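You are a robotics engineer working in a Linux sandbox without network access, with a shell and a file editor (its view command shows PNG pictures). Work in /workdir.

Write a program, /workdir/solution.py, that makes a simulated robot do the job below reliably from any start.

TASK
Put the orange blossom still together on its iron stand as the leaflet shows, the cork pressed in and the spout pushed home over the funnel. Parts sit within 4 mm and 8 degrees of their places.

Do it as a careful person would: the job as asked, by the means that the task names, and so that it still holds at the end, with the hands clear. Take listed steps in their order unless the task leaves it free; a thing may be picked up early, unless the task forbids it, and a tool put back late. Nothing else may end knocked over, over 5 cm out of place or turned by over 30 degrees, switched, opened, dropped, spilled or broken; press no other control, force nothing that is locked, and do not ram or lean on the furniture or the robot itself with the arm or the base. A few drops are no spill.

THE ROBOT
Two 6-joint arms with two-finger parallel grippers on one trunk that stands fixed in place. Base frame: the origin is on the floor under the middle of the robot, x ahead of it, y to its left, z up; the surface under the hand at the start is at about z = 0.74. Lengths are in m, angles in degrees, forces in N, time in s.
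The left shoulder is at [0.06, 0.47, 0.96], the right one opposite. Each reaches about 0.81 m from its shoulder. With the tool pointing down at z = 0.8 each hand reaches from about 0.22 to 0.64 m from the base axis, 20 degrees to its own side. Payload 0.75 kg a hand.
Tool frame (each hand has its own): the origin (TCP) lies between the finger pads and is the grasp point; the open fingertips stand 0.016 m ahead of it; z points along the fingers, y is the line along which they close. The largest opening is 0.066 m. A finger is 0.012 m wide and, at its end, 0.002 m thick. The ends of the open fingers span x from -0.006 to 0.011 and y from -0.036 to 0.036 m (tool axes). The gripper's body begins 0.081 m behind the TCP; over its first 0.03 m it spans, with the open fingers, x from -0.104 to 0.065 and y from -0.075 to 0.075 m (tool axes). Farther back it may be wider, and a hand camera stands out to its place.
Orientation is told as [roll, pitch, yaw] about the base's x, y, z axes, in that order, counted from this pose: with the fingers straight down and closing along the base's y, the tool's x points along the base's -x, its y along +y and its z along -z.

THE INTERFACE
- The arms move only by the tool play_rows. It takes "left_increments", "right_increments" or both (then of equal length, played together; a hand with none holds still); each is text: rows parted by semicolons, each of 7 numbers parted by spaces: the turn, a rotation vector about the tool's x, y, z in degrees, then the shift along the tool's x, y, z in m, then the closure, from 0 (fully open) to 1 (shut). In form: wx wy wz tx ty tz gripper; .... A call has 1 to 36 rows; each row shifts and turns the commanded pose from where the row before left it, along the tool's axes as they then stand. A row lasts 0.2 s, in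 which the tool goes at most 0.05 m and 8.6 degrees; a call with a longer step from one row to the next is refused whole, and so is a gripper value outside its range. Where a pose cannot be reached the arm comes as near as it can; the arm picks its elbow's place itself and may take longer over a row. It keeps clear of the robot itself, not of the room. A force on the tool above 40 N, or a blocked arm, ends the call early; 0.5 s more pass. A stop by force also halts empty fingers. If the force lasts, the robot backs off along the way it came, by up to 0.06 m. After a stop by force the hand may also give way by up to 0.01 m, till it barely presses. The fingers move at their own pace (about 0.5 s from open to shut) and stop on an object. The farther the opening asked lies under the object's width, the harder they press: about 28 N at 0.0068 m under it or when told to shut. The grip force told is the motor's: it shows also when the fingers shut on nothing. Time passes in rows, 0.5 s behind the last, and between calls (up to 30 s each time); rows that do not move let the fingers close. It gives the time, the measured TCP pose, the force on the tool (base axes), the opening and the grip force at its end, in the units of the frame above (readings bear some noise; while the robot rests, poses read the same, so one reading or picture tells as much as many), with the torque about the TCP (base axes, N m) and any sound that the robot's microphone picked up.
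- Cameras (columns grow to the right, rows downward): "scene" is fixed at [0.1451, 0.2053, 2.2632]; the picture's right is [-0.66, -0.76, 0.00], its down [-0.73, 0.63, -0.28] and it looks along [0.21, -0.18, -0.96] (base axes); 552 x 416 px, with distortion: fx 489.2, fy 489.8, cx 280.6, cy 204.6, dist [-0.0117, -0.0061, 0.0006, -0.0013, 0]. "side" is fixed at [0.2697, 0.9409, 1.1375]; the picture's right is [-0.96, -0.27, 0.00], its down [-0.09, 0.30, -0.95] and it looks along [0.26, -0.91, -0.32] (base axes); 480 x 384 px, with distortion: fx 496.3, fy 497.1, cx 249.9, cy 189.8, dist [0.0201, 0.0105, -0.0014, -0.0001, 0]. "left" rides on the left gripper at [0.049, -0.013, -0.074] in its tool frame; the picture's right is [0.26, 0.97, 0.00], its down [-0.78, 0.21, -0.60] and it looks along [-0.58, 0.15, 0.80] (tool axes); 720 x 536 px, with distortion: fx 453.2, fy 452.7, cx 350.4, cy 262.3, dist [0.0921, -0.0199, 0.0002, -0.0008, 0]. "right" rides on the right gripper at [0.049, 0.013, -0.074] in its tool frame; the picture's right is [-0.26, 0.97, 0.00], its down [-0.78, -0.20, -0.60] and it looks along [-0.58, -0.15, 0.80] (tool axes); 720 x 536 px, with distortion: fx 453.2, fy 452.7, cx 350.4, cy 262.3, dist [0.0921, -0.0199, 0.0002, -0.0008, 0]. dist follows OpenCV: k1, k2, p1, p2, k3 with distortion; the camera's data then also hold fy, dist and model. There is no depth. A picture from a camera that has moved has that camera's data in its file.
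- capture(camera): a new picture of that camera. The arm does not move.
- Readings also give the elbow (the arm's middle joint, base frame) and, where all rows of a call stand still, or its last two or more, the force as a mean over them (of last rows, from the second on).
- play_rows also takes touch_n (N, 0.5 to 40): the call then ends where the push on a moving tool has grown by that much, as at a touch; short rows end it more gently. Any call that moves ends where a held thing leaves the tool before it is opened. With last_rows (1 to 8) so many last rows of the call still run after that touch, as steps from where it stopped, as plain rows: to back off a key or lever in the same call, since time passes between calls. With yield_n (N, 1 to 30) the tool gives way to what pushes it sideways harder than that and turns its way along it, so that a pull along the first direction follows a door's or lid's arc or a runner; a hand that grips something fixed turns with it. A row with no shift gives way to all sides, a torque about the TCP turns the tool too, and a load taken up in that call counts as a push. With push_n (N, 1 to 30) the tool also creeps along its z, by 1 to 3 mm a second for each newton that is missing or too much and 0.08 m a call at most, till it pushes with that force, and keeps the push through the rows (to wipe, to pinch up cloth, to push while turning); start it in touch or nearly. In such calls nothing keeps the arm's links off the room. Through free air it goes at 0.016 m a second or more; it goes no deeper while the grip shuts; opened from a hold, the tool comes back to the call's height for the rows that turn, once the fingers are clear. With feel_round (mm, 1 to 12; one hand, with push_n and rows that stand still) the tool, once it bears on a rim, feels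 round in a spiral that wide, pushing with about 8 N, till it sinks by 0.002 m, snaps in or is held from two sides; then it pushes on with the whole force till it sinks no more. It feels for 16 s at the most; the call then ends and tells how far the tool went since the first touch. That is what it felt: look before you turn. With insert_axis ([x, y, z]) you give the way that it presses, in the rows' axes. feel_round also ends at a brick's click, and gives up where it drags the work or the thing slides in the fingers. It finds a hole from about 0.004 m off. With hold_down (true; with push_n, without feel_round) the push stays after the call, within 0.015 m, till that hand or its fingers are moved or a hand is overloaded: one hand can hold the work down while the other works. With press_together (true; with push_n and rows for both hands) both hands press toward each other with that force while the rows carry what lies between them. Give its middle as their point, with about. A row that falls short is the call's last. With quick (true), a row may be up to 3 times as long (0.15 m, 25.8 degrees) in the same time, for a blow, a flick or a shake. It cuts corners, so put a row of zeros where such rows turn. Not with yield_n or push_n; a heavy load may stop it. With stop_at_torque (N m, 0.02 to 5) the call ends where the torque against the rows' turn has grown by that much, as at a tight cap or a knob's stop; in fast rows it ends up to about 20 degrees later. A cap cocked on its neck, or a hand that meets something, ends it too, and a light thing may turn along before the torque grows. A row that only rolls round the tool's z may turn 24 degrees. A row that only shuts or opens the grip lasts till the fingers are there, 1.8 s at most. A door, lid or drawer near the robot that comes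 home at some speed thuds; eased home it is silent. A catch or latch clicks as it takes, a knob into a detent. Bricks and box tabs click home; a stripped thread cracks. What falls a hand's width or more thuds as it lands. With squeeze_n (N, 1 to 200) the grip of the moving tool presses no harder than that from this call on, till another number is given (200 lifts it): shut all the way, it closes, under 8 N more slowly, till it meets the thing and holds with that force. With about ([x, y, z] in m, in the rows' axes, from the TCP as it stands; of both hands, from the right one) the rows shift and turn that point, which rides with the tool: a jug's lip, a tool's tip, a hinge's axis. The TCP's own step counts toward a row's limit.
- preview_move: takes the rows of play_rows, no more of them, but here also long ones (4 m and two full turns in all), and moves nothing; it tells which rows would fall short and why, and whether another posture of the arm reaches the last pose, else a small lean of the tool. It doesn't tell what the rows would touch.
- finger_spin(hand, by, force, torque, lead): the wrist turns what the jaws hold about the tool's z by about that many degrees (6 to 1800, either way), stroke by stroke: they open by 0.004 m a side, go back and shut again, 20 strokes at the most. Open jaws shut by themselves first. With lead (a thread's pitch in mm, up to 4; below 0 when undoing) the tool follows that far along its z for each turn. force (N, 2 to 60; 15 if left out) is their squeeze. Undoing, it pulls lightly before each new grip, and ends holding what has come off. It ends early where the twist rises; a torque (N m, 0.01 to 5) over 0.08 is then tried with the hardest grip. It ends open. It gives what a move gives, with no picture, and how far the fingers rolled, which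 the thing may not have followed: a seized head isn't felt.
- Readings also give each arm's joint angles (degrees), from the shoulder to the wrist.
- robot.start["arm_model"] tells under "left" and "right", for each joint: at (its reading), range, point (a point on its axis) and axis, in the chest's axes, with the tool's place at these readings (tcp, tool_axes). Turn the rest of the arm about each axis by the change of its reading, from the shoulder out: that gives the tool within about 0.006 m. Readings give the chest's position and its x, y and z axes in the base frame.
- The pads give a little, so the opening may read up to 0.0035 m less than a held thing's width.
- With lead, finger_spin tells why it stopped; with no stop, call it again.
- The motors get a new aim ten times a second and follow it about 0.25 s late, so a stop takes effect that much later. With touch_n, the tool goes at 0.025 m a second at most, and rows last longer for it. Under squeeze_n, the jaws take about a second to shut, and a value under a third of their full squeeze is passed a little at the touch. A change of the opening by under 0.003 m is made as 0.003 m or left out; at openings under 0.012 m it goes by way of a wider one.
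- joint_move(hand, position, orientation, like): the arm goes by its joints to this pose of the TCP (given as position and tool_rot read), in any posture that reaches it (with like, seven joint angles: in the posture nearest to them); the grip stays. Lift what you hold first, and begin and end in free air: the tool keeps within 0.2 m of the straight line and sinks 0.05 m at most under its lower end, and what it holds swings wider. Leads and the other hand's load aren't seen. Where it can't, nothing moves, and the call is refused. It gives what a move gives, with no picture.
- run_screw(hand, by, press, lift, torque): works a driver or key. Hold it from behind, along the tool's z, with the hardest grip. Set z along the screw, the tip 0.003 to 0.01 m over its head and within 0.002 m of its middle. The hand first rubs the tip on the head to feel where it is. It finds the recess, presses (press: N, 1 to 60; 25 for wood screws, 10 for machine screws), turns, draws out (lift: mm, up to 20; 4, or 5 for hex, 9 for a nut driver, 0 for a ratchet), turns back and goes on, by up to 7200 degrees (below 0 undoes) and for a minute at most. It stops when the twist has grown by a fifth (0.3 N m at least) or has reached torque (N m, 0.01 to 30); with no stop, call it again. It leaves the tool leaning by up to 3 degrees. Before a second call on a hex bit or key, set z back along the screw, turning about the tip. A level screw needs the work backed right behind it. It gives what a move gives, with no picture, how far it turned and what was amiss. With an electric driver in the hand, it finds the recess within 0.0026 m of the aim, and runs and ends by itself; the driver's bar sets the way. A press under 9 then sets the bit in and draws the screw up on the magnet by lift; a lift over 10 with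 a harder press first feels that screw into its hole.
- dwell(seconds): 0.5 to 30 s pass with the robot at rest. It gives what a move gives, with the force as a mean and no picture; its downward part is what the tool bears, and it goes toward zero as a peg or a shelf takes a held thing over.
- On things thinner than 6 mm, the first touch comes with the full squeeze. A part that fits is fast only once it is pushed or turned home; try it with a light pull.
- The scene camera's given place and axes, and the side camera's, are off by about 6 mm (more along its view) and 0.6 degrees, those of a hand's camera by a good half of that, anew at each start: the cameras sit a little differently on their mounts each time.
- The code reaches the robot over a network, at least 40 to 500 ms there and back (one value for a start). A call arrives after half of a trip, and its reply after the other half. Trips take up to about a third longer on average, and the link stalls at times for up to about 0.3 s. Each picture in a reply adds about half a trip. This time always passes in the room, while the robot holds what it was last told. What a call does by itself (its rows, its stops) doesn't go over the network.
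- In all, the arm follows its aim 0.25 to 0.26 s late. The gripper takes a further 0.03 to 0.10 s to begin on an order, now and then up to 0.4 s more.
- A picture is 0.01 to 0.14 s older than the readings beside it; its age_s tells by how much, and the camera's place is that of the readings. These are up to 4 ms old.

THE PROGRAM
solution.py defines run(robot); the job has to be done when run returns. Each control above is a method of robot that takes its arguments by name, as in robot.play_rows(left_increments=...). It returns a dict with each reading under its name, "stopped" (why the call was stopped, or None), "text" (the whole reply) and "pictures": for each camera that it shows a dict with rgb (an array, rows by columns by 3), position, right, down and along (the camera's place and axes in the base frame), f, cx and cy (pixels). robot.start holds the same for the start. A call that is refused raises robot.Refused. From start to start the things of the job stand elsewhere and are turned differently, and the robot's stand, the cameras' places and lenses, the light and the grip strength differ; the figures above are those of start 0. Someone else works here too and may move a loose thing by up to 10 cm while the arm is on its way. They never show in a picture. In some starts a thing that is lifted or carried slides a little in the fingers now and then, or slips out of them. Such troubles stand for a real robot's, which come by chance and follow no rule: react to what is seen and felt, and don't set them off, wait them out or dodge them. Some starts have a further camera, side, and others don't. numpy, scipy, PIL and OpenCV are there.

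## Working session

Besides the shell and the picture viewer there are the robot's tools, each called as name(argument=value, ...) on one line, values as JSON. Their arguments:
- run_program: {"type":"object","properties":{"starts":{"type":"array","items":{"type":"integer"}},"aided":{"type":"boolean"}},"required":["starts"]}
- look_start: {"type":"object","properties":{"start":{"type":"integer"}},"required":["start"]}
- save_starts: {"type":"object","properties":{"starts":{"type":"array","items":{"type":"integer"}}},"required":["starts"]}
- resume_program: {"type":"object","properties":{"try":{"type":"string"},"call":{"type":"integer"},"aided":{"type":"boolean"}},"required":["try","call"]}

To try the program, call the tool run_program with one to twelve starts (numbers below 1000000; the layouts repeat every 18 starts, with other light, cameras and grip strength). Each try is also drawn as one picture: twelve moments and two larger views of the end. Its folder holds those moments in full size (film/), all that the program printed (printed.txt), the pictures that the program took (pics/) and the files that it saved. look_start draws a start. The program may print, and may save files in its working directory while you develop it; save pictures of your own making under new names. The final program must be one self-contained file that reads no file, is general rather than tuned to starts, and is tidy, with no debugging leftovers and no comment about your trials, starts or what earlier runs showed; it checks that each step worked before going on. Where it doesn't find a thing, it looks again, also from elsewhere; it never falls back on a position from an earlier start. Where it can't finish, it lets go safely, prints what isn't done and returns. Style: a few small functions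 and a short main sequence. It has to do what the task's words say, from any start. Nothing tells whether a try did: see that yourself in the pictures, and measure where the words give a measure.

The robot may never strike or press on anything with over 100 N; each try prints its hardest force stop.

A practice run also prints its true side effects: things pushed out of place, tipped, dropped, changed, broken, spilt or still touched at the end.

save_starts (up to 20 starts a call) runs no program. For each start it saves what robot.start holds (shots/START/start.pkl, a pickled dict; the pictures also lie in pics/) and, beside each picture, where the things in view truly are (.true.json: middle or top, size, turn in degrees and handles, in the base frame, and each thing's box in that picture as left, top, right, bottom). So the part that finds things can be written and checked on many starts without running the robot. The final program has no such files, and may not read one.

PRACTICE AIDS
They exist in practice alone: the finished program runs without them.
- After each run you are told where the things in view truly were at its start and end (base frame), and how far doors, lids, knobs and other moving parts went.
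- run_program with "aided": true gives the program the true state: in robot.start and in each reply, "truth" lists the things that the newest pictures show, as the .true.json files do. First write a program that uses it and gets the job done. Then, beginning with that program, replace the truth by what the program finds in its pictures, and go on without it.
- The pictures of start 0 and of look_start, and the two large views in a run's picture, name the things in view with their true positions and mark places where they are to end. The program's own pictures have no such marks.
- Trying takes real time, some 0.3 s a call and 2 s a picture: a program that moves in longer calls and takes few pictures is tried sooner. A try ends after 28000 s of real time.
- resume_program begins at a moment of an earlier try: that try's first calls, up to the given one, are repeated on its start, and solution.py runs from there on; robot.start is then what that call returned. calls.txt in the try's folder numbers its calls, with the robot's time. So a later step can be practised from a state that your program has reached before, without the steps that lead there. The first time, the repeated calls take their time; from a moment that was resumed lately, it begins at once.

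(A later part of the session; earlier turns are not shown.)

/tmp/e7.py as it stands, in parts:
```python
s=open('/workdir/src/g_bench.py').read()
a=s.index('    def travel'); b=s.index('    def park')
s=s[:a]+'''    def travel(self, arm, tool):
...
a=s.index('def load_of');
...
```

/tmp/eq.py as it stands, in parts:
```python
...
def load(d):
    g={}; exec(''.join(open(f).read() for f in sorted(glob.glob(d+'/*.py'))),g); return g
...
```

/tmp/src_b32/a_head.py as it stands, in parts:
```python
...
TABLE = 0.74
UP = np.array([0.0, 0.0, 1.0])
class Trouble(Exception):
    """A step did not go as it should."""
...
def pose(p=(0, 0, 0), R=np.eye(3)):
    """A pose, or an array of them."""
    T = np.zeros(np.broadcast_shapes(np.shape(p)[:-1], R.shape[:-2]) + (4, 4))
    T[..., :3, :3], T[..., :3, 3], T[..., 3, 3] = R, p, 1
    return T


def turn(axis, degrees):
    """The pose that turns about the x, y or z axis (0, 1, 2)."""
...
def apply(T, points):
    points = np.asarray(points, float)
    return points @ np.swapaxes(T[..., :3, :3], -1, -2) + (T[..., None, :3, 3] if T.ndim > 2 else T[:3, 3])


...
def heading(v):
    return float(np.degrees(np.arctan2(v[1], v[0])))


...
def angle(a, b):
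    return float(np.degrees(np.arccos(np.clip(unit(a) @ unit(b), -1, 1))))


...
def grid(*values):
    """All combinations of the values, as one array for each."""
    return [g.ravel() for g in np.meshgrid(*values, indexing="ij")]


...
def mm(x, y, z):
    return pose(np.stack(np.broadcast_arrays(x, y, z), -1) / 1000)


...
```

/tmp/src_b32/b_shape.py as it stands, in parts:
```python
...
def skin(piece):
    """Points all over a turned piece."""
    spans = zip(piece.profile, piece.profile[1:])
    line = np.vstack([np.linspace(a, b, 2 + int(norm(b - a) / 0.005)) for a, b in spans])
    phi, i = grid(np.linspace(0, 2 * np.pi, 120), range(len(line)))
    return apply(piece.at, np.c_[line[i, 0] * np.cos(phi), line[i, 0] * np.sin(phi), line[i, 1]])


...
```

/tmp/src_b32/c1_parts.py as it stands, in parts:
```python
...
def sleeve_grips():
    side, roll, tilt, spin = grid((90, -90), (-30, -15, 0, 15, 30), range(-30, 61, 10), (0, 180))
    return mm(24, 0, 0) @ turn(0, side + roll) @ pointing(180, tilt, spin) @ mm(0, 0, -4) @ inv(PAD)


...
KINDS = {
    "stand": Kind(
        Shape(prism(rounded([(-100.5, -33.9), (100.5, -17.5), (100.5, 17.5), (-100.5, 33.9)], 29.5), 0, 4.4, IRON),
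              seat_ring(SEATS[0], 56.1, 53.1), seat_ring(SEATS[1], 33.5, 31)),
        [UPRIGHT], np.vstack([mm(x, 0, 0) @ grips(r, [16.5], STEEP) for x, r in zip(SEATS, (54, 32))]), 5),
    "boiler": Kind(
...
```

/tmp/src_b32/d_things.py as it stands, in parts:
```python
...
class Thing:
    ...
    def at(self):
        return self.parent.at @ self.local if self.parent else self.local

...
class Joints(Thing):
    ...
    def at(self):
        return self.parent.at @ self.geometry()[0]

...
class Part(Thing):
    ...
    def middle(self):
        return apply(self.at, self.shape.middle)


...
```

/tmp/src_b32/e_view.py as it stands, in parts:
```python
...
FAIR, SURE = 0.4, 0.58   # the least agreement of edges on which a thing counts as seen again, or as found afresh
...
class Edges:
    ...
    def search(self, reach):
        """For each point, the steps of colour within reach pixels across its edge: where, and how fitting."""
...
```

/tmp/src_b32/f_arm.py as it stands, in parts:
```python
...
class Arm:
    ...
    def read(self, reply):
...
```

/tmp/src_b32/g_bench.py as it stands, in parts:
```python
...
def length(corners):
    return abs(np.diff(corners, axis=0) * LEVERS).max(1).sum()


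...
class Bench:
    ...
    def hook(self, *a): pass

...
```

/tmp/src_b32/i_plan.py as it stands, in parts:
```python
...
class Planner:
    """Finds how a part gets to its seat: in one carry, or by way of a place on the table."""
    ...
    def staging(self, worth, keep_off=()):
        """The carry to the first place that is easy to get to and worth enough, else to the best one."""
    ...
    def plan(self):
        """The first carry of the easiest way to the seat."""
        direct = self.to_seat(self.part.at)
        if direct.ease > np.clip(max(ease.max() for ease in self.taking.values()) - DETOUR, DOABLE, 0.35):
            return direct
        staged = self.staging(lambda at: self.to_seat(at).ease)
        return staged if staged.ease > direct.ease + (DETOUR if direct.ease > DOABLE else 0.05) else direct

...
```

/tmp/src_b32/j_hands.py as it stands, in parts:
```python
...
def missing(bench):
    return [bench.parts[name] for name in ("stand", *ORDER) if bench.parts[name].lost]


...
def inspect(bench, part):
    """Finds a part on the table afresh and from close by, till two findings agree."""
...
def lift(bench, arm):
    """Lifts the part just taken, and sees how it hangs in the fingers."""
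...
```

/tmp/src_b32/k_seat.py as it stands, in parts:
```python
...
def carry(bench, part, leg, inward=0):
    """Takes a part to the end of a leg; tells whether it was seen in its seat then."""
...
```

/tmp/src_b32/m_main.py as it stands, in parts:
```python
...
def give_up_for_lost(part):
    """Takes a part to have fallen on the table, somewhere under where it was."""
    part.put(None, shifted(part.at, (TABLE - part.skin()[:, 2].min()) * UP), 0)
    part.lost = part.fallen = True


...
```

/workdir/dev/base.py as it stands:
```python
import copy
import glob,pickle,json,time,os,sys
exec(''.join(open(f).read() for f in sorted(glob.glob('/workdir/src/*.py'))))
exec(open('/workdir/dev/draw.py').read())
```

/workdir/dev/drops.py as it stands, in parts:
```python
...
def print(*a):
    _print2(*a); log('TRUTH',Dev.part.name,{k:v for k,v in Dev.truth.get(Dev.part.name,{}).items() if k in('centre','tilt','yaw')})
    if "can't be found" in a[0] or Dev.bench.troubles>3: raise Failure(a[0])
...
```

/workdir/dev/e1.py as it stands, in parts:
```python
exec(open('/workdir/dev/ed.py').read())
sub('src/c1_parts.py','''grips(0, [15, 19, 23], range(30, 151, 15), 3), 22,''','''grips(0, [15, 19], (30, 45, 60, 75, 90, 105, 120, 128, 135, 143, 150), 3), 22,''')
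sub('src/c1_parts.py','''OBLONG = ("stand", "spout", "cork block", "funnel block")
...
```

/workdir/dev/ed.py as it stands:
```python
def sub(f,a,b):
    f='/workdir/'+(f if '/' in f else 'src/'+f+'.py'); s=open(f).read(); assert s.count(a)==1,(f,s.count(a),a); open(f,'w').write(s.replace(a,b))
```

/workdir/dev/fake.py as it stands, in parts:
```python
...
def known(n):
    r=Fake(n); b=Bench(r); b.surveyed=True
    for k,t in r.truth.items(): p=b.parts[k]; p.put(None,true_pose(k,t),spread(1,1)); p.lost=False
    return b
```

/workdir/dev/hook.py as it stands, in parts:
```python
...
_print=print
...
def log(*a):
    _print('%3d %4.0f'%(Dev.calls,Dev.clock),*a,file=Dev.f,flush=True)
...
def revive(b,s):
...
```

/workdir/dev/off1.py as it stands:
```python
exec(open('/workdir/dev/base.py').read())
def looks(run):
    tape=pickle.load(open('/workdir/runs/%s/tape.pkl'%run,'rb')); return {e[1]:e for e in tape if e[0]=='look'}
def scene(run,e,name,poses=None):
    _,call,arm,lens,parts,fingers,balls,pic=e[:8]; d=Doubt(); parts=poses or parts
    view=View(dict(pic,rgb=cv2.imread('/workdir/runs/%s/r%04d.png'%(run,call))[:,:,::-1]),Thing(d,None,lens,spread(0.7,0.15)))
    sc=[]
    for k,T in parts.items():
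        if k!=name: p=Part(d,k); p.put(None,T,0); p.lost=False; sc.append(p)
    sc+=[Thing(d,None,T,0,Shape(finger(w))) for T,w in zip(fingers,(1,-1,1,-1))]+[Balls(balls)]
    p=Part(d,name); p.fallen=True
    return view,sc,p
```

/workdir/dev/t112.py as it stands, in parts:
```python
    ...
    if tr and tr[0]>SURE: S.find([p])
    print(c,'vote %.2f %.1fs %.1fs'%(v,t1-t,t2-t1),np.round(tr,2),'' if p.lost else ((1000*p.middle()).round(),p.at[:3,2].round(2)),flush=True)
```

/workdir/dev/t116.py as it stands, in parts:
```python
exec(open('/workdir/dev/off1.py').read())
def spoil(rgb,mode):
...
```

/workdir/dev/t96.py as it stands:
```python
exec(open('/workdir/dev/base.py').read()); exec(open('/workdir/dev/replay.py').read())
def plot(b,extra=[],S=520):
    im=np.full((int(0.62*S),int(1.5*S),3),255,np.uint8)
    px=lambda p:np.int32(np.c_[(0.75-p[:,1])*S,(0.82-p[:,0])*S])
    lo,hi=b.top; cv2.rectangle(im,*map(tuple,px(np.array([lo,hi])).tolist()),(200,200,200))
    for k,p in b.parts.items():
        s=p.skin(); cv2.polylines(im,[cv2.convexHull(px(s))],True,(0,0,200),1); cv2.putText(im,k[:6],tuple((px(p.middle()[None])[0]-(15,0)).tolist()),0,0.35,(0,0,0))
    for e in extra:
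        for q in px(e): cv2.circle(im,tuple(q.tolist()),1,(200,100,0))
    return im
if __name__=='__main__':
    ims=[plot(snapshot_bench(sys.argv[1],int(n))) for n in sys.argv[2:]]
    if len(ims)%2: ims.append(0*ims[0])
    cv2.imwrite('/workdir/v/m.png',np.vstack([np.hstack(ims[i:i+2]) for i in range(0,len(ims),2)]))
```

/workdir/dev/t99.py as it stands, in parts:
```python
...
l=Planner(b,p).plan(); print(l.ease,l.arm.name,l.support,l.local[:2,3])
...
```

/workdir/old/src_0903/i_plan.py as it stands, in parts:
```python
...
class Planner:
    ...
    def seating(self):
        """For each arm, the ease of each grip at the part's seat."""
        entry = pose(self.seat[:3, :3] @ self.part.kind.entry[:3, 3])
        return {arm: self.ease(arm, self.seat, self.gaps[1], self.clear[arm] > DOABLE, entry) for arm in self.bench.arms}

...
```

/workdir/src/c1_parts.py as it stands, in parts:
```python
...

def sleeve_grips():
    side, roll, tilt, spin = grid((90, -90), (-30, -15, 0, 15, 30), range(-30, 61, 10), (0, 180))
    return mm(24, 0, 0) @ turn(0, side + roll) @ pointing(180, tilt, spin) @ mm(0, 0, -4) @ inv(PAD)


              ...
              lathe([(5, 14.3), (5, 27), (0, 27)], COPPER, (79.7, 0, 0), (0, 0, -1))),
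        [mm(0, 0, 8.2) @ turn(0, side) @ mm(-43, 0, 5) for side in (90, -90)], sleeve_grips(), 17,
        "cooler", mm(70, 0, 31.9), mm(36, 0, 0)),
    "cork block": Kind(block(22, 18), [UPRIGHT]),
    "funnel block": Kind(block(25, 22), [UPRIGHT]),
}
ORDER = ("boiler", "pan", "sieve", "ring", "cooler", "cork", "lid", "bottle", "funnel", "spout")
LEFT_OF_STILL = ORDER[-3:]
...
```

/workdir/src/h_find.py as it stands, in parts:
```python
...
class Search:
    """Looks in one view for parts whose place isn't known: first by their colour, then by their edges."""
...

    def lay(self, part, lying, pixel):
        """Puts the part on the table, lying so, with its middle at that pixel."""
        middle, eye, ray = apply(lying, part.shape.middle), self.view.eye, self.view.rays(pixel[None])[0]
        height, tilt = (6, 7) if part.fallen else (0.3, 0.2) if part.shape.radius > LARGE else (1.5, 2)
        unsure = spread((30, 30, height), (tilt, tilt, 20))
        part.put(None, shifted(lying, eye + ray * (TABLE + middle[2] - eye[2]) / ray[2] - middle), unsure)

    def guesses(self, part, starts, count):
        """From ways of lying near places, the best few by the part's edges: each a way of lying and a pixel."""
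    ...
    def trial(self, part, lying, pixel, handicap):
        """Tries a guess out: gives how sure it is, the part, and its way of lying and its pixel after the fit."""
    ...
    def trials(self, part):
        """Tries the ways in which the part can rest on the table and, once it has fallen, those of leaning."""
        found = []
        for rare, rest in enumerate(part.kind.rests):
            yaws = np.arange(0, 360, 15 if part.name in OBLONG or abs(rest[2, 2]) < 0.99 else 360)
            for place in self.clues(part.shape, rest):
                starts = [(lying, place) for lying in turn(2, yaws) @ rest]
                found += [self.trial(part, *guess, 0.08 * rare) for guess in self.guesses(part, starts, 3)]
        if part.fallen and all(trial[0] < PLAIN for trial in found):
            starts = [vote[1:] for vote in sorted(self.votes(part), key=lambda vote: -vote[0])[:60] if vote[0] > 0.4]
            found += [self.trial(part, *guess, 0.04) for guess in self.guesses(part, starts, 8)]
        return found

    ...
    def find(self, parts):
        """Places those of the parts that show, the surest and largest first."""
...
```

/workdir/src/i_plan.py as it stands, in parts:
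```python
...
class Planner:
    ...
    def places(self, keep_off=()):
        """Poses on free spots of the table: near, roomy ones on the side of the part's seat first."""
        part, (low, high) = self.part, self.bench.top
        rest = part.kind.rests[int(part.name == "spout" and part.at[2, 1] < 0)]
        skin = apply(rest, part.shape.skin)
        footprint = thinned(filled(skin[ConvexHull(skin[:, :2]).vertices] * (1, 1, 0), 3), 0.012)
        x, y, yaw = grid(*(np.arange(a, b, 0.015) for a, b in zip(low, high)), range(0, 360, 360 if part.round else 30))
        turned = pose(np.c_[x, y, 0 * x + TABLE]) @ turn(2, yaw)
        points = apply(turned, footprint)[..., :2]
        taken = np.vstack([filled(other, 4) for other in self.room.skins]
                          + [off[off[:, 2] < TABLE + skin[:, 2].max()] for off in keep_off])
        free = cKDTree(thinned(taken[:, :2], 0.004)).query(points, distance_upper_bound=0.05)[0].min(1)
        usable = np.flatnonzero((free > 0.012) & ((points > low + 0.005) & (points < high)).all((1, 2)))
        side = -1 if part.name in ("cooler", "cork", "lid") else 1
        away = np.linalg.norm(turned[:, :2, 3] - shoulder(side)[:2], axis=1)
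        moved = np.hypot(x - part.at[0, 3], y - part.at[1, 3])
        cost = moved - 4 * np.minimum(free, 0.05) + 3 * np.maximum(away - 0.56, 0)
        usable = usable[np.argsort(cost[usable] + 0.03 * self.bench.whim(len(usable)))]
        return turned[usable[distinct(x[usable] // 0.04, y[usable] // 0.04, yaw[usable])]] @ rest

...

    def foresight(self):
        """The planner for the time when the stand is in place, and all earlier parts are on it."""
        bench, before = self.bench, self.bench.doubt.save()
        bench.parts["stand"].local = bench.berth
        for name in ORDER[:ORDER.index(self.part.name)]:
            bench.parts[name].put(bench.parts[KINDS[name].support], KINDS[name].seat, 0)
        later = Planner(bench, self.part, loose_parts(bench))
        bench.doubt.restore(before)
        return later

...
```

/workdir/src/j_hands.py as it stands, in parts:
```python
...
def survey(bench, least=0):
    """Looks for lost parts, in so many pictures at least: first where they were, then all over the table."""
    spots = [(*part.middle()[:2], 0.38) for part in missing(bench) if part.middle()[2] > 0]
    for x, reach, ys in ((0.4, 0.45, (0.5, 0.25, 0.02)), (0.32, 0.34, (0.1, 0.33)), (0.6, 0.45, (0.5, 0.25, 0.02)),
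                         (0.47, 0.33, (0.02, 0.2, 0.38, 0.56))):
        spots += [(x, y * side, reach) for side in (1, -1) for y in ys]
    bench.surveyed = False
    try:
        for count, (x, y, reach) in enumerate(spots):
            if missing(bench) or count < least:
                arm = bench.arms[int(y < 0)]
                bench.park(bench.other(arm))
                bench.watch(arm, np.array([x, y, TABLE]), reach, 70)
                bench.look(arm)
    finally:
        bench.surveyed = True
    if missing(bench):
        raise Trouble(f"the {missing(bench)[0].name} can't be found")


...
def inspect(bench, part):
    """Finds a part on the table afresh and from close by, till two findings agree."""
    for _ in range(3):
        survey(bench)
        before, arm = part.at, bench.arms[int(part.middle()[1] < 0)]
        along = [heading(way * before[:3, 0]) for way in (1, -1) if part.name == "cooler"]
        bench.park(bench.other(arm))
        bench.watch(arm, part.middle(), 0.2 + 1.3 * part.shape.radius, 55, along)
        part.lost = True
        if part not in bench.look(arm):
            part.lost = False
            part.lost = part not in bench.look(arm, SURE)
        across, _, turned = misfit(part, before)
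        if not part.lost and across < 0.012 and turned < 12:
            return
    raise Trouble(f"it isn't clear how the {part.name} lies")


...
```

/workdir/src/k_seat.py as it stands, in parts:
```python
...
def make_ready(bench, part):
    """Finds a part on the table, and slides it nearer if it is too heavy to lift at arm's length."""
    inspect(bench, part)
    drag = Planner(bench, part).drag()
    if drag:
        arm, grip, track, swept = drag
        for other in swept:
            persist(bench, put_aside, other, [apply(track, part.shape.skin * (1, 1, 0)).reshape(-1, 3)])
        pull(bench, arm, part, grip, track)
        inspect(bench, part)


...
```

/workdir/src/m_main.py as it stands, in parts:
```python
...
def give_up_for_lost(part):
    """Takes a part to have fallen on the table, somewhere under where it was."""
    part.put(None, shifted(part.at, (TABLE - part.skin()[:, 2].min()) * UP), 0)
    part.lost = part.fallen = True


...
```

```bash
cd /workdir; export OMP_NUM_THREADS=1 OPENBLAS_NUM_THREADS=1; cat dev/t99.py | head -12; cat > dev/t117.py <<'EOF'
exec(open('/workdir/dev/base.py').read()); exec(open('/workdir/dev/fake.py').read())
os.makedirs('/tmp/fk',exist_ok=True); os.chdir('/tmp/fk'); exec(open('/workdir/dev/hook.py').read())
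np.set_printoptions(precision=3,suppress=True,linewidth=200)
for snap,name in (('0619','spout'),('0589','bottle')):
    b=known(15); revive(b,pickle.load(open('/workdir/runs/032_start123/snap_%s.pkl'%snap,'rb'))); p=b.parts[name]
    _print(name,p.at,p.middle(),p.skin()[:,2].min(),{k:(q.middle().round(3),q.lost) for k,q in b.parts.items() if k in('funnel','bottle','stand')})
    P=Planner(b,p)
    _print('taking',[e.max() for e in P.taking.values()],'seating',[e.max() for e in P.seating.values()],'clear',[e.max() for e in P.clear.values()])
    t=time.time(); l=P.plan(); _print(l.ease,l.support,time.time()-t)
EOF
python3 dev/t117.py
```

```text
exec(open('/workdir/dev/t96.py').read().split("if __name__")[0])
b=snap_file('/tmp/fs_6_1.pkl'); p=b.parts['sieve']; b.troubles=1
t=time.time(); l=Planner(b,p).plan(); print(l.ease,l.arm.name,l.support,time.time()-t)
BARELY=0.19
t=time.time(); near,off=Planner(b,p).hindrances(); print([q.name for q in near],time.time()-t)
for q in near:
    l=Planner(b,q).aside(off); print(q.name,l.ease,l.local is not None and l.local[:2,3])
    if l.ease>0.1: q.local=l.local
l=Planner(b,p).plan(); print(l.ease,l.arm.name,l.support,l.local[:2,3])
cv2.imwrite('/workdir/v/m.png',plot(b,[o[o[:,2]<0.8][::7] for o in off],S=800))
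spout [[-0.997  0.064 -0.051  0.486]
 [ 0.051  0.011 -0.999  0.346]
 [-0.063 -0.998 -0.015  0.751]
 [ 0.     0.     0.     1.   ]] [ 0.444  0.357  0.748] 0.7397834500096526 {'stand': (array([ 0.491,  0.033,  0.749]), False), 'bottle': (array([ 0.417,  0.038,  0.767]), False), 'funnel': (array([ 0.295,  0.109,  0.756]), False)}
taking [np.float64(1.0), np.float64(-0.6431292203737367)] seating [np.float64(1.0), np.float64(-1.0)] clear [np.float64(2.5598889072834043), np.float64(2.5598889072834043)]
-0.5726843941019174 None 8.077312707901001
bottle [[-0.007  0.994 -0.11   0.426]
 [-0.054 -0.11  -0.992  0.088]
 [-0.999 -0.001  0.054  0.761]
 [ 0.     0.     0.     1.   ]] [ 0.42   0.036  0.764] 0.7339549884117663 {'stand': (array([ 0.491,  0.033,  0.749]), False), 'bottle': (array([ 0.42 ,  0.036,  0.764]), False), 'funnel': (array([ 0.295,  0.109,  0.756]), False)}
taking [np.float64(0.07035689562188238), np.float64(0.09911314034334281)] seating [np.float64(1.0), np.float64(-1.0)] clear [np.float64(2.2610709576481405), np.float64(2.2610709576481405)]
0.07035689562188238 <__main__.Part object at 0x7fc969eefaf0> 0.13829326629638672
```

```bash
cd /workdir; python3 - <<'EOF'
import glob,re,os
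for d in sorted(glob.glob('runs/0*')):
    f=d+'/log.txt'
    if os.path.exists(f):
        step=None; lifts=0; L=open(f).read().split('\n'); out=[]
        for i,l in enumerate(L):
            m=re.search(r'STEP (.*)',l)
            if m: step=m.group(1)
            if 'left the tool' in l and 'STOP' in l or ('has left the fingers' in l or "didn't come along" in l):
                out.append('%s@%s t=%s'%(step,l.split()[0],l.split()[1]))
        if out: print(d[5:],out)
EOF
grep -h "left the tool" runs/029_*/printed.txt | head; grep -n "left the tool" runs/029_*/calls.txt | cut -c1-200 | head
```

```text
014_start17 ['None@raise t=Trouble(f"the', 'None@<run_path>.Trouble: t=the']
018_start15 ['None@84 t=185']
023_start36 ['fit boiler@248 t=557', 'fit pan@363 t=819']
023_start37 ['fit ring@396 t=835', 'fit ring@413 t=875']
023_start43 ['fit ring@324 t=716']
025_start50 ['fit boiler@302 t=760']
025_start51 ['fit boiler@132 t=369', 'fit pan@192 t=492', 'fit ring@254 t=611', 'fit ring@316 t=717']
025_start58 ['fit sieve@285 t=695', 'fit ring@348 t=818']
028_start56 ['put_aside bottle@30 t=104']
028_start62 ['fit sieve@357 t=866', 'fit bottle@720 t=1700']
028_start67 ['fit pan@200 t=592', 'fit sieve@262 t=761']
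028_start68 ['put_aside ring@147 t=398']
028_start77 ['put_aside ring@111 t=298']
032_start118 ['fit cooler@470 t=1118']
032_start123 ['fit cooler@395 t=928']
032_start128 ['put_aside spout@77 t=186']
Trying again: the arm stopped (stopped in row 3 (left hand): the held thing left the tool; the commanded pose is now the measured one).
Trying again: the arm stopped (stopped in row 5 (right hand): the held thing left the tool; the commanded pose is now the measured one).
Trying again: the arm stopped (stopped in row 26 (left hand): the held thing left the tool; the commanded pose is now the measured one).
Trying again: the arm stopped (stopped in row 27 (right hand): the held thing left the tool; the commanded pose is now the measured one).
Trying again: the arm stopped (stopped in row 6 (right hand): the held thing left the tool; the commanded pose is now the measured one).
```

```bash
cd /workdir; cat src/l_stand.py
```

```text
# ---------------------------------------------------------------- sliding the stand to where both arms reach it

BOILER_AT, STAND_HEADING = 0.482 - 0.03j, np.radians(75)   # places on the table are complex numbers here
REACHES = (1, 0.66), (-1, 0.638)                           # of the left arm with the sieve, the right with the cooler
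GYRATION = 0.075                                           # of the stand's friction on the table
# Ways of shifting the stand, as arrays over many of them: its place and heading so far, the cost, which
# parts it sweeps, and for each pull the arm, the grip, and the places and headings along it.
Ways = namedtuple("Ways", "place yaw cost swept arms grips places yaws")


def some(ways, which):
    return Ways(*(values[which] for values in ways))


def stand_poses(place, yaw):
    return pose(np.stack([place.real, place.imag, np.full(place.shape, TABLE)], -1)) @ turn(2, np.degrees(yaw))


def pulled(place, yaw, pin, stroke, steps=10):
    """The places and headings of the stand while a pin on it is pulled straight."""
    track = [(place, yaw)]
    for _ in range(steps):
        lever = pin * np.exp(1j * yaw)
        yaw = yaw + (lever.conj() * stroke / steps).imag / (GYRATION ** 2 + abs(lever) ** 2)
        place = place + lever + stroke / steps - pin * np.exp(1j * yaw)
        track.append((place, yaw))
    return (np.stack(values, -1) for values in zip(*track))


class Shifting:
    """Searches for the fewest pulls that bring the stand into place, with the fewest parts to put aside."""

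    def __init__(self, bench, fixed):
        self.bench, self.stand, self.rng = bench, bench.parts["stand"], np.random.default_rng(bench.troubles)
        self.others = [part for part in bench.parts.values() if part is not self.stand and not part.lost]
        self.spots = np.array([complex(*part.middle()[:2]) for part in self.others])
        self.radii = np.array([np.percentile(np.linalg.norm((part.skin() - part.middle())[:, :2], axis=1), 98)
                               for part in self.others])
        self.tops = np.array([part.skin()[:, 2].max() for part in self.others])
        self.late = np.array([part.name in LEFT_OF_STILL for part in self.others])
        self.fixed = np.array([part.name in fixed for part in self.others])
        self.bother = 0.7 + 1.5 * ((self.tops > TABLE + 0.06) & ~self.late)
        x = self.stand.skin()[:, 0]
        self.limits = min(bench.top[0][0], x.min() - 0.005), max(bench.top[1][0], x.max() + 0.005)
        self.grips = self.stand.kind.grips
        self.usable = [np.flatnonzero(hand_room(arm, self.stand, 0.025, TABLE) > 0.4) for arm in bench.arms]

    def gaps(self, place, yaw):
        """The room between the stand and each of the other things."""
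        q = (self.spots - place[..., None]) * np.exp(-1j * yaw[..., None])
        x = np.clip(q.real, -0.1, 0.1)
        return np.hypot(q.real - x, np.maximum(abs(q.imag) - 0.0257 + 0.0816 * x, 0)) - 0.0295 - self.radii

    def misplacement(self, ways):
        """The cost of leaving the stand so: off its best pose, or with the boiler's seat beyond an arm's easy reach."""
        boiler = ways.place + SEATS[0] / 1000 * np.exp(1j * ways.yaw)
        off, swung = boiler - BOILER_AT, wrap(np.degrees(ways.yaw - STAND_HEADING))
        beyond = [np.maximum(abs(boiler - complex(*shoulder(side)[:2])) - reach, 0) for side, reach in REACHES]
        return np.square([off.real / 0.02, off.imag / 0.028, swung / 16, beyond[0] / 0.008, beyond[1] / 0.008]).sum(0)

    def in_the_way(self, ways):
        """The parts that are swept, or would be left too near a seat."""
        big, small = (abs(self.spots - (ways.place + x / 1000 * np.exp(1j * ways.yaw))[..., None]) for x in SEATS)
        crowding = (big < 0.15) | (small < self.radii + 0.06) & self.late
        return (ways.swept | crowding) & ~self.fixed

    def reaches(self, arms, tools):
        """Whether each arm gets through its row of poses, with no joint swinging round on the way."""
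        left, right = self.bench.arms
        angles = np.where(arms[:, None, None], right.solve(tools), left.solve(tools))
        return (left.leeway(angles) > 6).all(1) & (abs(np.diff(angles, axis=1)) < 60).all((1, 2))

    def within_limits(self, places, yaws):
        corners = np.array([-0.1 - 0.034j, -0.1 + 0.034j, 0.1 - 0.018j, 0.1 + 0.018j])
        x = (places[..., None] + np.exp(1j * yaws)[..., None] * corners).real
        return (x.min((1, 2)) - 0.03 > self.limits[0]) & (x.max((1, 2)) + 0.03 < self.limits[1])

    @staticmethod
    def hands(tools):
        """Balls that hold the hand, with room to spare, as it comes, pulls and leaves: their places and radii."""
        hand = hand_balls(0, 0.03)[np.r_[1:FINGER_BALLS:3, FINGER_BALLS:FINGER_BALLS + 11]]
        poses = np.concatenate([tools, tools[:, [0, -1]] @ STANDOFF], 1)
        return apply(poses, hand[:, :3]), hand[:, 3] + 0.7 * hand[:, 4] + 0.004

    def sweeps(self, places, yaws, tools):
        """Which of the other things the stand or the hand would come too near in each pull."""
        gaps, margin = self.gaps(places, yaws), 0.008 + 0.08 * abs(places - places[:, :1])[..., None]
        swept = (gaps < np.minimum(gaps[:, :1] - 0.002, margin)).any(1)
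        balls, room = self.hands(tools)
        flat = balls[..., :2] @ (1, 1j)
        for k, (spot, radius, top) in enumerate(zip(self.spots, self.radii, self.tops)):
            swept[:, k] |= ((abs(flat - spot) < radius + room) & (balls[..., 2] < top + room)).any((1, 2))
        return swept

    def random_pulls(self, ways, count):
        """Pulls that start from the ways and head more or less for the goal: which way, arm, grip, pin and stroke."""
        rng, i, arms = self.rng, self.rng.integers(len(ways.cost), size=2 * count), np.repeat((0, 1), count)
        grips = np.concatenate([rng.choice(usable, count) for usable in self.usable])
        able = self.reaches(arms, (stand_poses(ways.place[i], ways.yaw[i]) @ self.grips[grips])[:, None])
        i, arms, grips = (np.repeat(values[able], 3) for values in (i, arms, grips))
        pins = (self.grips @ PAD)[grips, :2, 3] @ (1, 1j)
        goals = BOILER_AT + (pins - SEATS[0] / 1000) * np.exp(1j * STAND_HEADING)
        direct = goals - ways.place[i] - pins * np.exp(1j * ways.yaw[i])
        stray = rng.choice((0.012, 0.03, 0.1), len(i))
        strokes = direct * (1 - 8 * stray * rng.random(len(i))) + stray * (rng.normal(size=(len(i), 2)) @ (1, 1j))
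        return i, arms, grips, pins, strokes

    def extend(self, ways):
        """Many ways that are one pull longer."""
        i, arms, grips, pins, strokes = self.random_pulls(ways, 20000)
        places, yaws = pulled(ways.place[i], ways.yaw[i], pins, strokes)
        tools = stand_poses(places[:, ::5], yaws[:, ::5]) @ self.grips[grips, None]
        able = self.reaches(arms, tools) & self.within_limits(places, yaws)
        i, arms, grips, strokes = (values[able] for values in (i, arms, grips, strokes))
        places, yaws, tools = places[able], yaws[able], tools[able]
        swept = ways.swept[i] | self.sweeps(places, yaws, tools)
        history = (np.concatenate([old[i], new[:, None]], 1) for old, new in zip(ways[4:], (arms, grips, places, yaws)))
        longer = Ways(places[:, -1], yaws[:, -1], ways.cost[i] + 1 + 2 * abs(strokes), swept, *history)
        return some(longer, ~(swept & self.fixed).any(1))

    def plan(self):
        """The best way found, as a single one of Ways."""
        at, none = self.stand.at, np.zeros((1, 0), int)
        ways = Ways(np.array([complex(*at[:2, 3])]), np.radians([heading(at[:3, 0])]), np.zeros(1),
                    np.zeros((1, len(self.others)), bool), none, none, np.zeros((1, 0, 11)), np.zeros((1, 0, 11)))
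        found = []
        for pulls in range(6):
            total = ways.cost + self.misplacement(ways) + self.in_the_way(ways) @ self.bother
            found += [(total[i], some(ways, i)) for i in np.argsort(total)[:1]]
            if not len(total) or pulls == 5 or min(cost for cost, _ in found) < pulls + 1.2:
                return min(found, key=lambda way: way[0])[1]
            outlook = ways.cost + 0.6 * np.sqrt(self.misplacement(ways)) + 0.7 * ways.swept @ self.bother
            ways = some(ways, np.argsort(outlook))
            unlike = distinct(ways.place.real // 0.015, ways.place.imag // 0.015, ways.yaw // 0.15)
            ways = self.extend(some(ways, unlike[:300]))

    def keep_off(self, way):
        """Points where no part should be put."""
        outline = thinned(self.stand.shape.skin, 0.015) * 1.1
        tracks = stand_poses(np.append(way.places, way.place), np.append(way.yaws, way.yaw))
        hands = self.hands(stand_poses(way.places, way.yaws) @ self.grips[way.grips, None])
        seats = apply(tracks[-1], [(x / 1000, 0, 0) for x in SEATS])
        return [apply(tracks, outline * (1, 1, 0)).reshape(-1, 3), under(*hands), under(seats, np.array([0.13, 0.055]))]

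    def blocking(self, way):
        """The parts to put aside, the tallest first."""
        return sorted(itertools.compress(self.others, self.in_the_way(way)), key=lambda part: -part.skin()[:, 2].max())

    def stuck(self, way):
        """The names of those among them for which there is no room."""
        before, names = self.bench.doubt.save(), []
        for part in self.blocking(way):
            leg = Planner(self.bench, part).aside(self.keep_off(way))
            if leg.ease < DOABLE:
                names.append(part.name)
            else:
                part.local = leg.local
        self.bench.doubt.restore(before)
        return names


def plan_shift(bench):
    """The way of the stand, the parts to put aside first, and where they must not go."""
    fixed = [*BLOCKS]
    while True:
        shifting = Shifting(bench, fixed)
        way = shifting.plan()
        bench.berth = stand_poses(way.place, way.yaw)
        stuck = shifting.stuck(way)
        if not stuck:
            return way, shifting.blocking(way), shifting.keep_off(way)
        fixed += stuck


def shift_stand(bench, stand):
    """Clears the stand's way and gives it one pull; tells whether it is in place."""
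    inspect(bench, stand)
    way, blocking, keep_off = plan_shift(bench)
    for part in blocking:
        persist(bench, put_aside, part, keep_off)
    if len(way.arms):
        track = stand_poses(way.places[0], way.yaws[0])
        pull(bench, bench.arms[way.arms[0]], stand, stand.kind.grips[way.grips[0]], track)
    return not len(way.arms)
```

```bash
cd /workdir; for r in 125 128 118; do echo == $r; grep -n "Trying\|DROP\|TRUTH\|UNREC" runs/032_start$r/log.txt | cut -c1-170 | tail -42; done; python3 - <<'EOF'
import json,glob
for s in range(18):
    T={}
    for f in glob.glob('/workdir/shots/%d/pics/*.true.json'%s):
        d=json.load(open(f)); d=d if isinstance(d,list) else d.get('things',d)
        for t in (d if isinstance(d,list) else d.values()):
            if isinstance(t,dict) and 'name' in t: T[t['name']]=t
    if s==0: print(T.keys(), [T[k] for k in T if 'spout' in k or 'funnel' in k])
EOF
```

```text
== 125
401:333  786 DROP sieve f 0.69 at [  424.     65.5  1033.2] from seat [-62.5  96.4 169.5]
404:335  789 Trying again: dropped on purpose.
405:335  789 TRUTH sieve {'centre': [0.355, 0.306, 0.783], 'yaw': 120.0, 'tilt': 0}
408:339  798 Trying again: the arm stopped (left hand out of reach, approached as far as the arm can).
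409:339  798 TRUTH sieve {'centre': [0.355, 0.306, 0.783], 'yaw': 120.0, 'tilt': 0}
432:360  866 Trying again: the sieve isn't where it was.
433:360  866 TRUTH sieve {'centre': [0.393, 0.061, 0.757], 'yaw': 136.0, 'tilt': 166}
457:379  925 Trying again: the fingers missed the sieve.
458:379  925 TRUTH sieve {'centre': [0.393, 0.061, 0.757], 'yaw': 136.0, 'tilt': 166}
459:379  925 UNRECOVERED seating the sieve Trying again: the fingers missed the sieve.
485:399  990 DROP ring f 0.78 at [ 497.4   20.7  965.9] from seat [ 15.2  48.9  58.8]
488:401  994 Trying again: dropped on purpose.
489:401  994 TRUTH ring {'centre': [0.487, 0.236, 0.773], 'yaw': -178.0, 'tilt': 2}
492:405 1002 Trying again: the arm stopped (left hand out of reach, approached as far as the arm can).
493:405 1002 TRUTH ring {'centre': [0.487, 0.236, 0.773], 'yaw': -178.0, 'tilt': 2}
773:626 1563 DROP lid f 0.60 at [ 501.9 -183.9 1027.4] from seat [  17.2 -144.6   13.4]
777:628 1566 Trying again: dropped on purpose.
778:628 1566 TRUTH lid {'centre': [0.406, -0.456, 0.794], 'yaw': -75.0, 'tilt': 0}
912:737 1881 DROP funnel f 0.97 at [ 546.9  108.2  913.8] from seat [ 3.7 -0.1 60.1]
916:739 1884 Trying again: dropped on purpose.
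917:739 1884 TRUTH funnel {'centre': [0.328, -0.003, 0.79], 'yaw': -63.0, 'tilt': 1}
952:770 1981 Trying again: no hand can carry the funnel.
953:770 1981 TRUTH funnel {'centre': [0.436, 0.152, 0.763], 'yaw': -142.0, 'tilt': 180}
960:773 1990 Trying again: no hand can carry the funnel.
961:773 1990 TRUTH funnel {'centre': [0.436, 0.152, 0.763], 'yaw': -142.0, 'tilt': 180}
968:776 1998 Trying again: no hand can carry the funnel.
969:776 1998 TRUTH funnel {'centre': [0.436, 0.152, 0.763], 'yaw': -142.0, 'tilt': 180}
970:776 1998 UNRECOVERED seating the funnel Trying again: no hand can carry the funnel.
989:788 2031 DROP spout f 0.53 at [ 401.9  105.4  922.3] from seat [-139.1   45.2   12.7]
993:790 2034 Trying again: dropped on purpose.
994:790 2034 TRUTH spout {'centre': [0.326, 0.188, 0.777], 'yaw': 29.0, 'tilt': 91}
1055:850 2252 Trying again: the spout can't be found.
1056:850 2252 TRUTH spout {'centre': [0.456, 0.353, 0.008], 'yaw': -151.0, 'tilt': 90}
1057:850 2252 UNRECOVERED seating the spout Trying again: the spout can't be found.
== 128
90: 78  187 Trying again: the arm stopped (stopped in row 1 (right hand): the held thing left the tool; the commanded pose is now the measured one).
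91: 78  187 TRUTH stand {'centre': [0.585, -0.186, 0.748], 'yaw': 76.0, 'tilt': 0}
362:294  657 DROP sieve f 0.78 at [ 513.6 -130.1  982. ] from seat [  35.7 -101.5  117.3]
366:296  660 Trying again: dropped on purpose.
367:296  660 TRUTH sieve {'centre': [0.491, -0.376, 0.786], 'yaw': -51.0, 'tilt': 0}
503:408  896 DROP ring f 0.88 at [ 484.9  -27.9 1006.3] from seat [  8.9   1.8  98.8]
507:410  899 Trying again: dropped on purpose.
508:410  899 TRUTH ring {'centre': [0.562, 0.25, 0.771], 'yaw': -116.0, 'tilt': 1}
511:414  904 Trying again: the arm stopped (left hand out of reach, approached as far as the arm can).
512:414  904 TRUTH ring {'centre': [0.562, 0.25, 0.771], 'yaw': -116.0, 'tilt': 1}
677:546 1230 DROP cork f 0.70 at [ 335.7 -197.8 1035. ] from seat [-119.7  -84.2   57.1]
681:548 1234 Trying again: dropped on purpose.
682:548 1234 TRUTH cork {'centre': [0.381, -0.165, 0.78], 'yaw': -41.0, 'tilt': 180}
773:622 1397 DROP lid f 0.73 at [ 502.6 -220.8 1065. ] from seat [  23.1 -196.9   46.5]
777:624 1400 Trying again: dropped on purpose.
778:624 1400 TRUTH lid {'centre': [0.359, -0.429, 0.797], 'yaw': -123.0, 'tilt': 0}
851:681 1533 DROP bottle f 0.79 at [ 480.2  131.9  869.1] from seat [-23.8  14.1  72.4]
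854:683 1537 Trying again: dropped on purpose.
855:683 1537 TRUTH bottle {'centre': [0.365, 0.103, 0.82], 'yaw': -101.0, 'tilt': 0}
932:743 1690 DROP funnel f 0.96 at [ 499.9  122.2  934.3] from seat [-3.5  5.1 80.1]
935:745 1694 Trying again: dropped on purpose.
936:745 1694 TRUTH funnel {'centre': [0.366, 0.004, 0.79], 'yaw': -16.0, 'tilt': 0}
1007:815 1908 Trying again: the funnel can't be found.
1008:815 1908 TRUTH funnel {'centre': [0.553, 0.029, 0.766], 'yaw': -121.0, 'tilt': 173}
1009:815 1908 UNRECOVERED seating the funnel Trying again: the funnel can't be found.
1030:830 1955 DROP spout f 0.60 at [  500.2   186.1  1026. ] from seat [  24.4  145.5  140. ]
1034:832 1958 Trying again: dropped on purpose.
1035:832 1958 TRUTH spout {'centre': [0.31, -0.02, 0.778], 'yaw': -121.0, 'tilt': 90}
1096:892 2136 Trying again: the funnel can't be found.
1097:892 2136 TRUTH spout {'centre': [0.536, 0.339, 0.748], 'yaw': 95.0, 'tilt': 90}
1098:892 2136 UNRECOVERED seating the spout Trying again: the funnel can't be found.
== 118
241:204  472 DROP pan f 0.92 at [503.3  -6.1 935. ] from seat [ 21.5  21.7  64.8]
244:206  475 Trying again: dropped on purpose.
245:206  475 TRUTH pan {'centre': [0.646, 0.495, 0.8], 'yaw': -105.0, 'tilt': 1}
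355:299  752 DROP sieve f 0.42 at [  408.6   203.1  1024.6] from seat [-77.6 228.2 160.5]
359:301  756 Trying again: dropped on purpose.
360:301  756 TRUTH sieve {'centre': [0.37, 0.273, 0.785], 'yaw': 35.0, 'tilt': 0}
444:369  910 DROP ring f 0.45 at [ 614.   220.7  946.6] from seat [ 132.   245.3   40.4]
448:371  914 Trying again: dropped on purpose.
449:371  914 TRUTH ring {'centre': [0.574, 0.296, 0.777], 'yaw': -82.0, 'tilt': 0}
582:471 1119 Trying again: the arm stopped (stopped in row 1 (right hand): the held thing left the tool; the commanded pose is now the measured one).
583:471 1119 TRUTH cooler {'centre': [0.626, -0.321, 0.794], 'yaw': 86.0, 'tilt': 1}
660:533 1277 DROP cork f 0.81 at [ 380.9 -168.7 1027.3] from seat [-66.7 -64.7  49.7]
664:535 1281 Trying again: dropped on purpose.
665:535 1281 TRUTH cork {'centre': [0.307, -0.181, 0.781], 'yaw': 3.0, 'tilt': 179}
756:611 1465 DROP lid f 0.85 at [ 439.4  -84.5 1117.2] from seat [-49.4 -63.8  99.2]
760:613 1468 Trying again: dropped on purpose.
761:613 1468 TRUTH lid {'centre': [0.466, -0.402, 0.791], 'yaw': 177.0, 'tilt': 0}
823:674 1649 Trying again: the lid can't be found.
824:674 1649 TRUTH lid {'centre': [-0.187, -0.469, 0.025], 'yaw': -87.0, 'tilt': 0}
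825:674 1649 UNRECOVERED seating the lid Trying again: the lid can't be found.
dict_keys(['iron stand', 'copper boiler', 'blossom pan', 'sieve disc', 'cork ring', 'copper cooler', 'copper lid', 'blossom water bottle', 'tin funnel', 'spout pipe', 'cork stopper', 'stopper block', 'funnel block']) [{'name': 'tin funnel', 'centre': [0.433, 0.028, 0.763], 'size': [0.052, 0.049, 0.046], 'yaw': -2.0, 'tilt': 0, 'foot_top_z': [0.74, 0.786], 'box': [212, 170, 273, 227]}, {'name': 'spout pipe', 'centre': [0.424, -0.06, 0.748], 'size': [0.086, 0.017, 0.037], 'yaw': -104.0, 'tilt': 90, 'foot_top_z': [0.736, 0.76], 'box': [106, 114, 209, 170]}, {'name': 'funnel block', 'centre': [0.395, -0.165, 0.751], 'size': [0.05, 0.05, 0.022], 'yaw': -90.0, 'tilt': 0, 'foot_top_z': [0.74, 0.762], 'box': [-30, 24, 64, 116]}]
```

```bash
cd /workdir; cp -r src /tmp/src_b33a; python3 - <<'EOF'
import sys; sys.path.insert(0,'/workdir/dev')
from ed import sub
sub('c1_parts','''def sleeve_grips():
    side, roll, tilt, spin = grid((90, -90), (-30, -15, 0, 15, 30), range(-30, 61, 10), (0, 180))
''','''def sleeve_grips(rolls, tilts):
    side, roll, tilt, spin = grid((90, -90), rolls, tilts, (0, 180))
''')
sub('c1_parts','''        [mm(0, 0, 8.2) @ turn(0, side) @ mm(-43, 0, 5) for side in (90, -90)], sleeve_grips(), 17,
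        "cooler", mm(70, 0, 31.9), mm(36, 0, 0)),
''','''        [mm(0, 0, 8.2) @ turn(0, side) @ mm(-43, 0, 5) for side in (90, -90)],
        sleeve_grips(range(-30, 31, 15), range(-30, 61, 10)), 17, "cooler", mm(70, 0, 31.9), mm(36, 0, 0)),
''')
sub('c1_parts','''ORDER = (''','''# A part that has landed the wrong way up is taken in another way, and let go in a pose from which it tips over.
UPSET = {
    "funnel": KINDS["funnel"]._replace(rests=[mm(0, 0, 25.5) @ turn(1, 90) @ mm(0, 0, -28)], width=14,
                                       grips=grips(0, [5], range(120, 151, 10), 3)),
    "spout": KINDS["spout"]._replace(rests=[mm(-25, 0, 5) @ turn(1, 68) @ turn(0, 90) @ mm(-79.7, 0, 5)],
                                     grips=sleeve_grips([0], range(-55, -29, 5))),
}
ORDER = (''')
sub('i_plan','''        part, (low, high) = self.part, self.bench.top
        rest = part.kind.rests[int(part.name == "spout" and part.at[2, 1] < 0)]
        skin = apply(rest, part.shape.skin)
''','''        part, rest, (low, high) = self.part, self.part.kind.rests[0], self.bench.top
        skin, yaws = apply(rest, part.shape.skin), [0] if part.round and abs(rest[2, 2]) > 0.99 else range(0, 360, 30)
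''')
sub('i_plan','''zip(low, high)), range(0, 360, 360 if part.round else 30))''','''zip(low, high)), yaws)''')
sub('i_plan','''    def foresight(self):''','''    def tipping(self):
        """The carry of an upset part to a spot where it can tip over."""
        self.seating = self.taking
        return self.staging(lambda at: 1)

    def foresight(self):''')
sub('k_seat','''    """Finds a part on the table, and slides it nearer if it is too heavy to lift at arm's length."""
    inspect(bench, part)
''','''    """Finds a part on the table, turns it over if it is upset, and slides it nearer if it is too far off to lift."""
    inspect(bench, part)
    if part.name in UPSET and part.at[2, :3] @ part.kind.rests[0][2, :3] < -0.5:
        part.kind = UPSET[part.name]
        carry(bench, part, Planner(bench, part).tipping())
        give_up_for_lost(part)
        inspect(bench, part)
''')
sub('j_hands','''    """Finds a part on the table afresh and from close by, till two findings agree."""
''','''    """Finds a part on the table afresh and from close by, till two findings agree."""
    part.kind = KINDS[part.name]
''')
sub('m_main','''    part.lost = part.fallen = True
''','''    part.kind, part.lost, part.fallen = KINDS[part.name], True, True
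''')
sub('j_hands','''    if missing(bench):
        raise Trouble(f"the {missing(bench)[0].name} can't be found")
''','''    for part in missing(bench):
        part.fallen = True
    if missing(bench):
        raise Trouble(f"the {missing(bench)[0].name} can't be found")
''')
sub('h_find','''    def lay(self, part, lying, pixel):''','''    def perches(self, part):
        """Ways of lying askew on its own seat, each with the place of the part's middle."""
        for support in self.scenery:
            if isinstance(support, Part) and support.name == part.kind.support:
                middle = apply(support.at @ part.kind.seat, part.shape.middle)
                for tilt, yaw in zip(*grid((15, 30, 45), range(0, 360, 30))):
                    place = middle + 0.5 * part.shape.radius * np.sin(np.radians(tilt)) * UP
                    yield pose(place - TABLE * UP) @ turn(2, yaw) @ turn(1, tilt) @ pose(-part.shape.middle), place

    def lay(self, part, lying, pixel):''')
sub('h_find','''            found += [self.trial(part, *guess, 0.04) for guess in self.guesses(part, starts, 8)]
''','''            guesses = self.guesses(part, starts, 8) + self.guesses(part, list(self.perches(part)), 4)
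            found += [self.trial(part, *guess, 0.04) for guess in guesses]
''')
EOF
export OMP_NUM_THREADS=1 OPENBLAS_NUM_THREADS=1
cat > dev/t118.py <<'EOF'
exec(open('/workdir/dev/off1.py').read())
run='032_start121'; L=looks(run); ims=[]
top=pickle.load(open('/workdir/runs/%s/snap_0016.pkl'%run,'rb'))['top']
cs=[c for c in L if c>156][:16]
for c in cs:
    view,sc,p=scene(run,L[c],'pan'); S=Search(view,sc,top); t=time.time()
    g=S.guesses(p,list(S.perches(p)),4); t1=time.time()
    tr=sorted([S.trial(p,*x,0)[0] for x in g])[::-1][:4]; t2=time.time()
    if tr and tr[0]>SURE: S.find([p])
    print(c,'%.1fs %.1fs'%(t1-t,t2-t1),np.round(tr,2),'' if p.lost else ((1000*p.middle()).round(),p.at[:3,2].round(2)),flush=True)
EOF
cat > dev/t119.py <<'EOF'
exec(open('/workdir/dev/base.py').read()); exec(open('/workdir/dev/fake.py').read())
os.makedirs('/tmp/fk',exist_ok=True); os.chdir('/tmp/fk'); exec(open('/workdir/dev/hook.py').read())
np.set_printoptions(precision=3,suppress=True,linewidth=200)
for n,k in UPSET.items(): _print(n,apply(k.rests[0],k.shape.skin).min(0),apply(k.rests[0],k.shape.skin).max(0),k.rests[0][2,:3])
rng=np.random.default_rng(0)
for run,snap,name in (('123','0619','spout'),('125','0773','funnel')):
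    b=known(15); revive(b,pickle.load(open('/workdir/runs/032_start%s/snap_%s.pkl'%(run,snap),'rb'))); p=b.parts[name]; p.kind=UPSET[name]; at=p.at
    for k in range(8):
        if k: p.local=pose((rng.uniform(.34,.6),rng.choice((1,-1))*rng.uniform(.2,.45),at[2,3]))@turn(2,rng.uniform(0,360))@pose(R=at[:3,:3])
        t=time.time(); P=Planner(b,p); tk=[e.max() for e in P.taking.values()]; l=P.tipping()
        _print(name,p.middle(),round(heading(p.at[:3,0])),'taking',np.array(tk),'ease %.2f'%l.ease,l.arm and l.arm.name,l.arm and (l.local[:3,3],[round(angle((a@l.grip)[:3,2],-UP)) for a in (p.at,l.local)]),'%.1fs'%(time.time()-t),flush=True)
EOF
(python3 dev/t118.py > /tmp/a0.txt 2>&1 &  python3 dev/t119.py > /tmp/a1.txt 2>&1; wait); cat /tmp/a0.txt /tmp/a1.txt | cut -c1-200
```

```text
157 0.8s 0.3s [0.3 0.  0.  0. ] 
159 0.8s 0.3s [0.53 0.43 0.38 0.  ] 
161 0.7s 0.3s [0 0 0 0] 
163 0.7s 0.4s [0.45 0.   0.   0.  ] 
166 0.9s 0.4s [0.56 0.56 0.42 0.  ] 
169 0.1s 0.0s [] 
171 0.4s 0.2s [0.77 0.5  0.41 0.  ] (array([493., -24., 880.]), array([-0.32, -0.55,  0.77]))
173 0.7s 0.3s [0.79 0.48 0.4  0.  ] (array([493., -25., 878.]), array([-0.32, -0.56,  0.77]))
176 0.1s 0.0s [] 
178 0.1s 0.0s [] 
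180 0.6s 0.3s [0.67 0.53 0.44 0.35] (array([495., -24., 876.]), array([-0.33, -0.55,  0.77]))
183 0.1s 0.0s [] 
185 0.1s 0.0s [] 
188 0.1s 0.0s [] 
190 0.1s 0.0s [] 
193 0.1s 0.0s [] 
funnel [-0.028 -0.025  0.   ] [ 0.018  0.025  0.051] [-1.  0.  0.]
spout [-0.063 -0.013  0.   ] [-0.02   0.022  0.082] [-0.927  0.375  0.   ]
spout [ 0.444  0.357  0.748] 177 taking [ 1.    -0.651] ease 0.69 left (array([ 0.486,  0.33 ,  0.819]), [31, 77]) 0.5s
spout [ 0.463 -0.203  0.748] -177 taking [-0.661  0.34 ] ease 0.10 right (array([ 0.349, -0.32 ,  0.819]), [26, 82]) 1.4s
spout [ 0.591  0.445  0.748] 35 taking [ 1.   -0.65] ease 0.99 left (array([ 0.519,  0.47 ,  0.819]), [36, 72]) 0.2s
spout [ 0.523 -0.391  0.748] 111 taking [-0.643  1.   ] ease 0.99 right (array([ 0.388, -0.1  ,  0.819]), [36, 72]) 0.5s
spout [ 0.298 -0.412  0.748] -171 taking [-0.652  1.   ] ease 0.99 right (array([ 0.388, -0.1  ,  0.819]), [36, 72]) 0.4s
spout [ 0.573 -0.416  0.748] 12 taking [-0.649  0.136] ease -1.00 None None 0.5s
spout [ 0.375  0.31   0.748] -173 taking [ 1.    -0.656] ease 0.82 left (array([ 0.411,  0.36 ,  0.819]), [36, 72]) 0.2s
spout [ 0.411  0.381  0.748] 39 taking [ 1.    -0.662] ease 0.80 left (array([ 0.376,  0.31 ,  0.819]), [36, 72]) 0.2s
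funnel [ 0.443  0.151  0.762] 101 taking [ 1.     0.148] ease 1.00 left (array([ 0.415,  0.156,  0.765]), [60, 31]) 0.7s
funnel [ 0.44  -0.449  0.762] 94 taking [-0.643  1.   ] ease 0.81 right (array([ 0.305, -0.049,  0.765]), [60, 36]) 0.3s
funnel [ 0.518 -0.372  0.762] -119 taking [-0.643  1.   ] ease 0.81 right (array([ 0.305, -0.049,  0.765]), [60, 36]) 0.4s
funnel [ 0.375 -0.381  0.762] -70 taking [-0.643  1.   ] ease 0.81 right (array([ 0.305, -0.049,  0.765]), [60, 36]) 0.3s
funnel [ 0.421  0.422  0.762] 77 taking [ 1.    -0.643] ease 1.00 left (array([ 0.448,  0.411,  0.765]), [60, 30]) 0.2s
funnel [ 0.433  0.343  0.762] -143 taking [ 1.    -0.643] ease 1.00 left (array([ 0.463,  0.336,  0.765]), [60, 30]) 0.4s
funnel [ 0.495 -0.298  0.762] 62 taking [-0.643  1.   ] ease 0.81 right (array([ 0.305, -0.049,  0.765]), [61, 36]) 0.7s
funnel [ 0.399  0.356  0.762] 131 taking [ 1.    -0.643] ease 1.00 left (array([ 0.37 ,  0.364,  0.765]), [59, 48]) 0.3s
```

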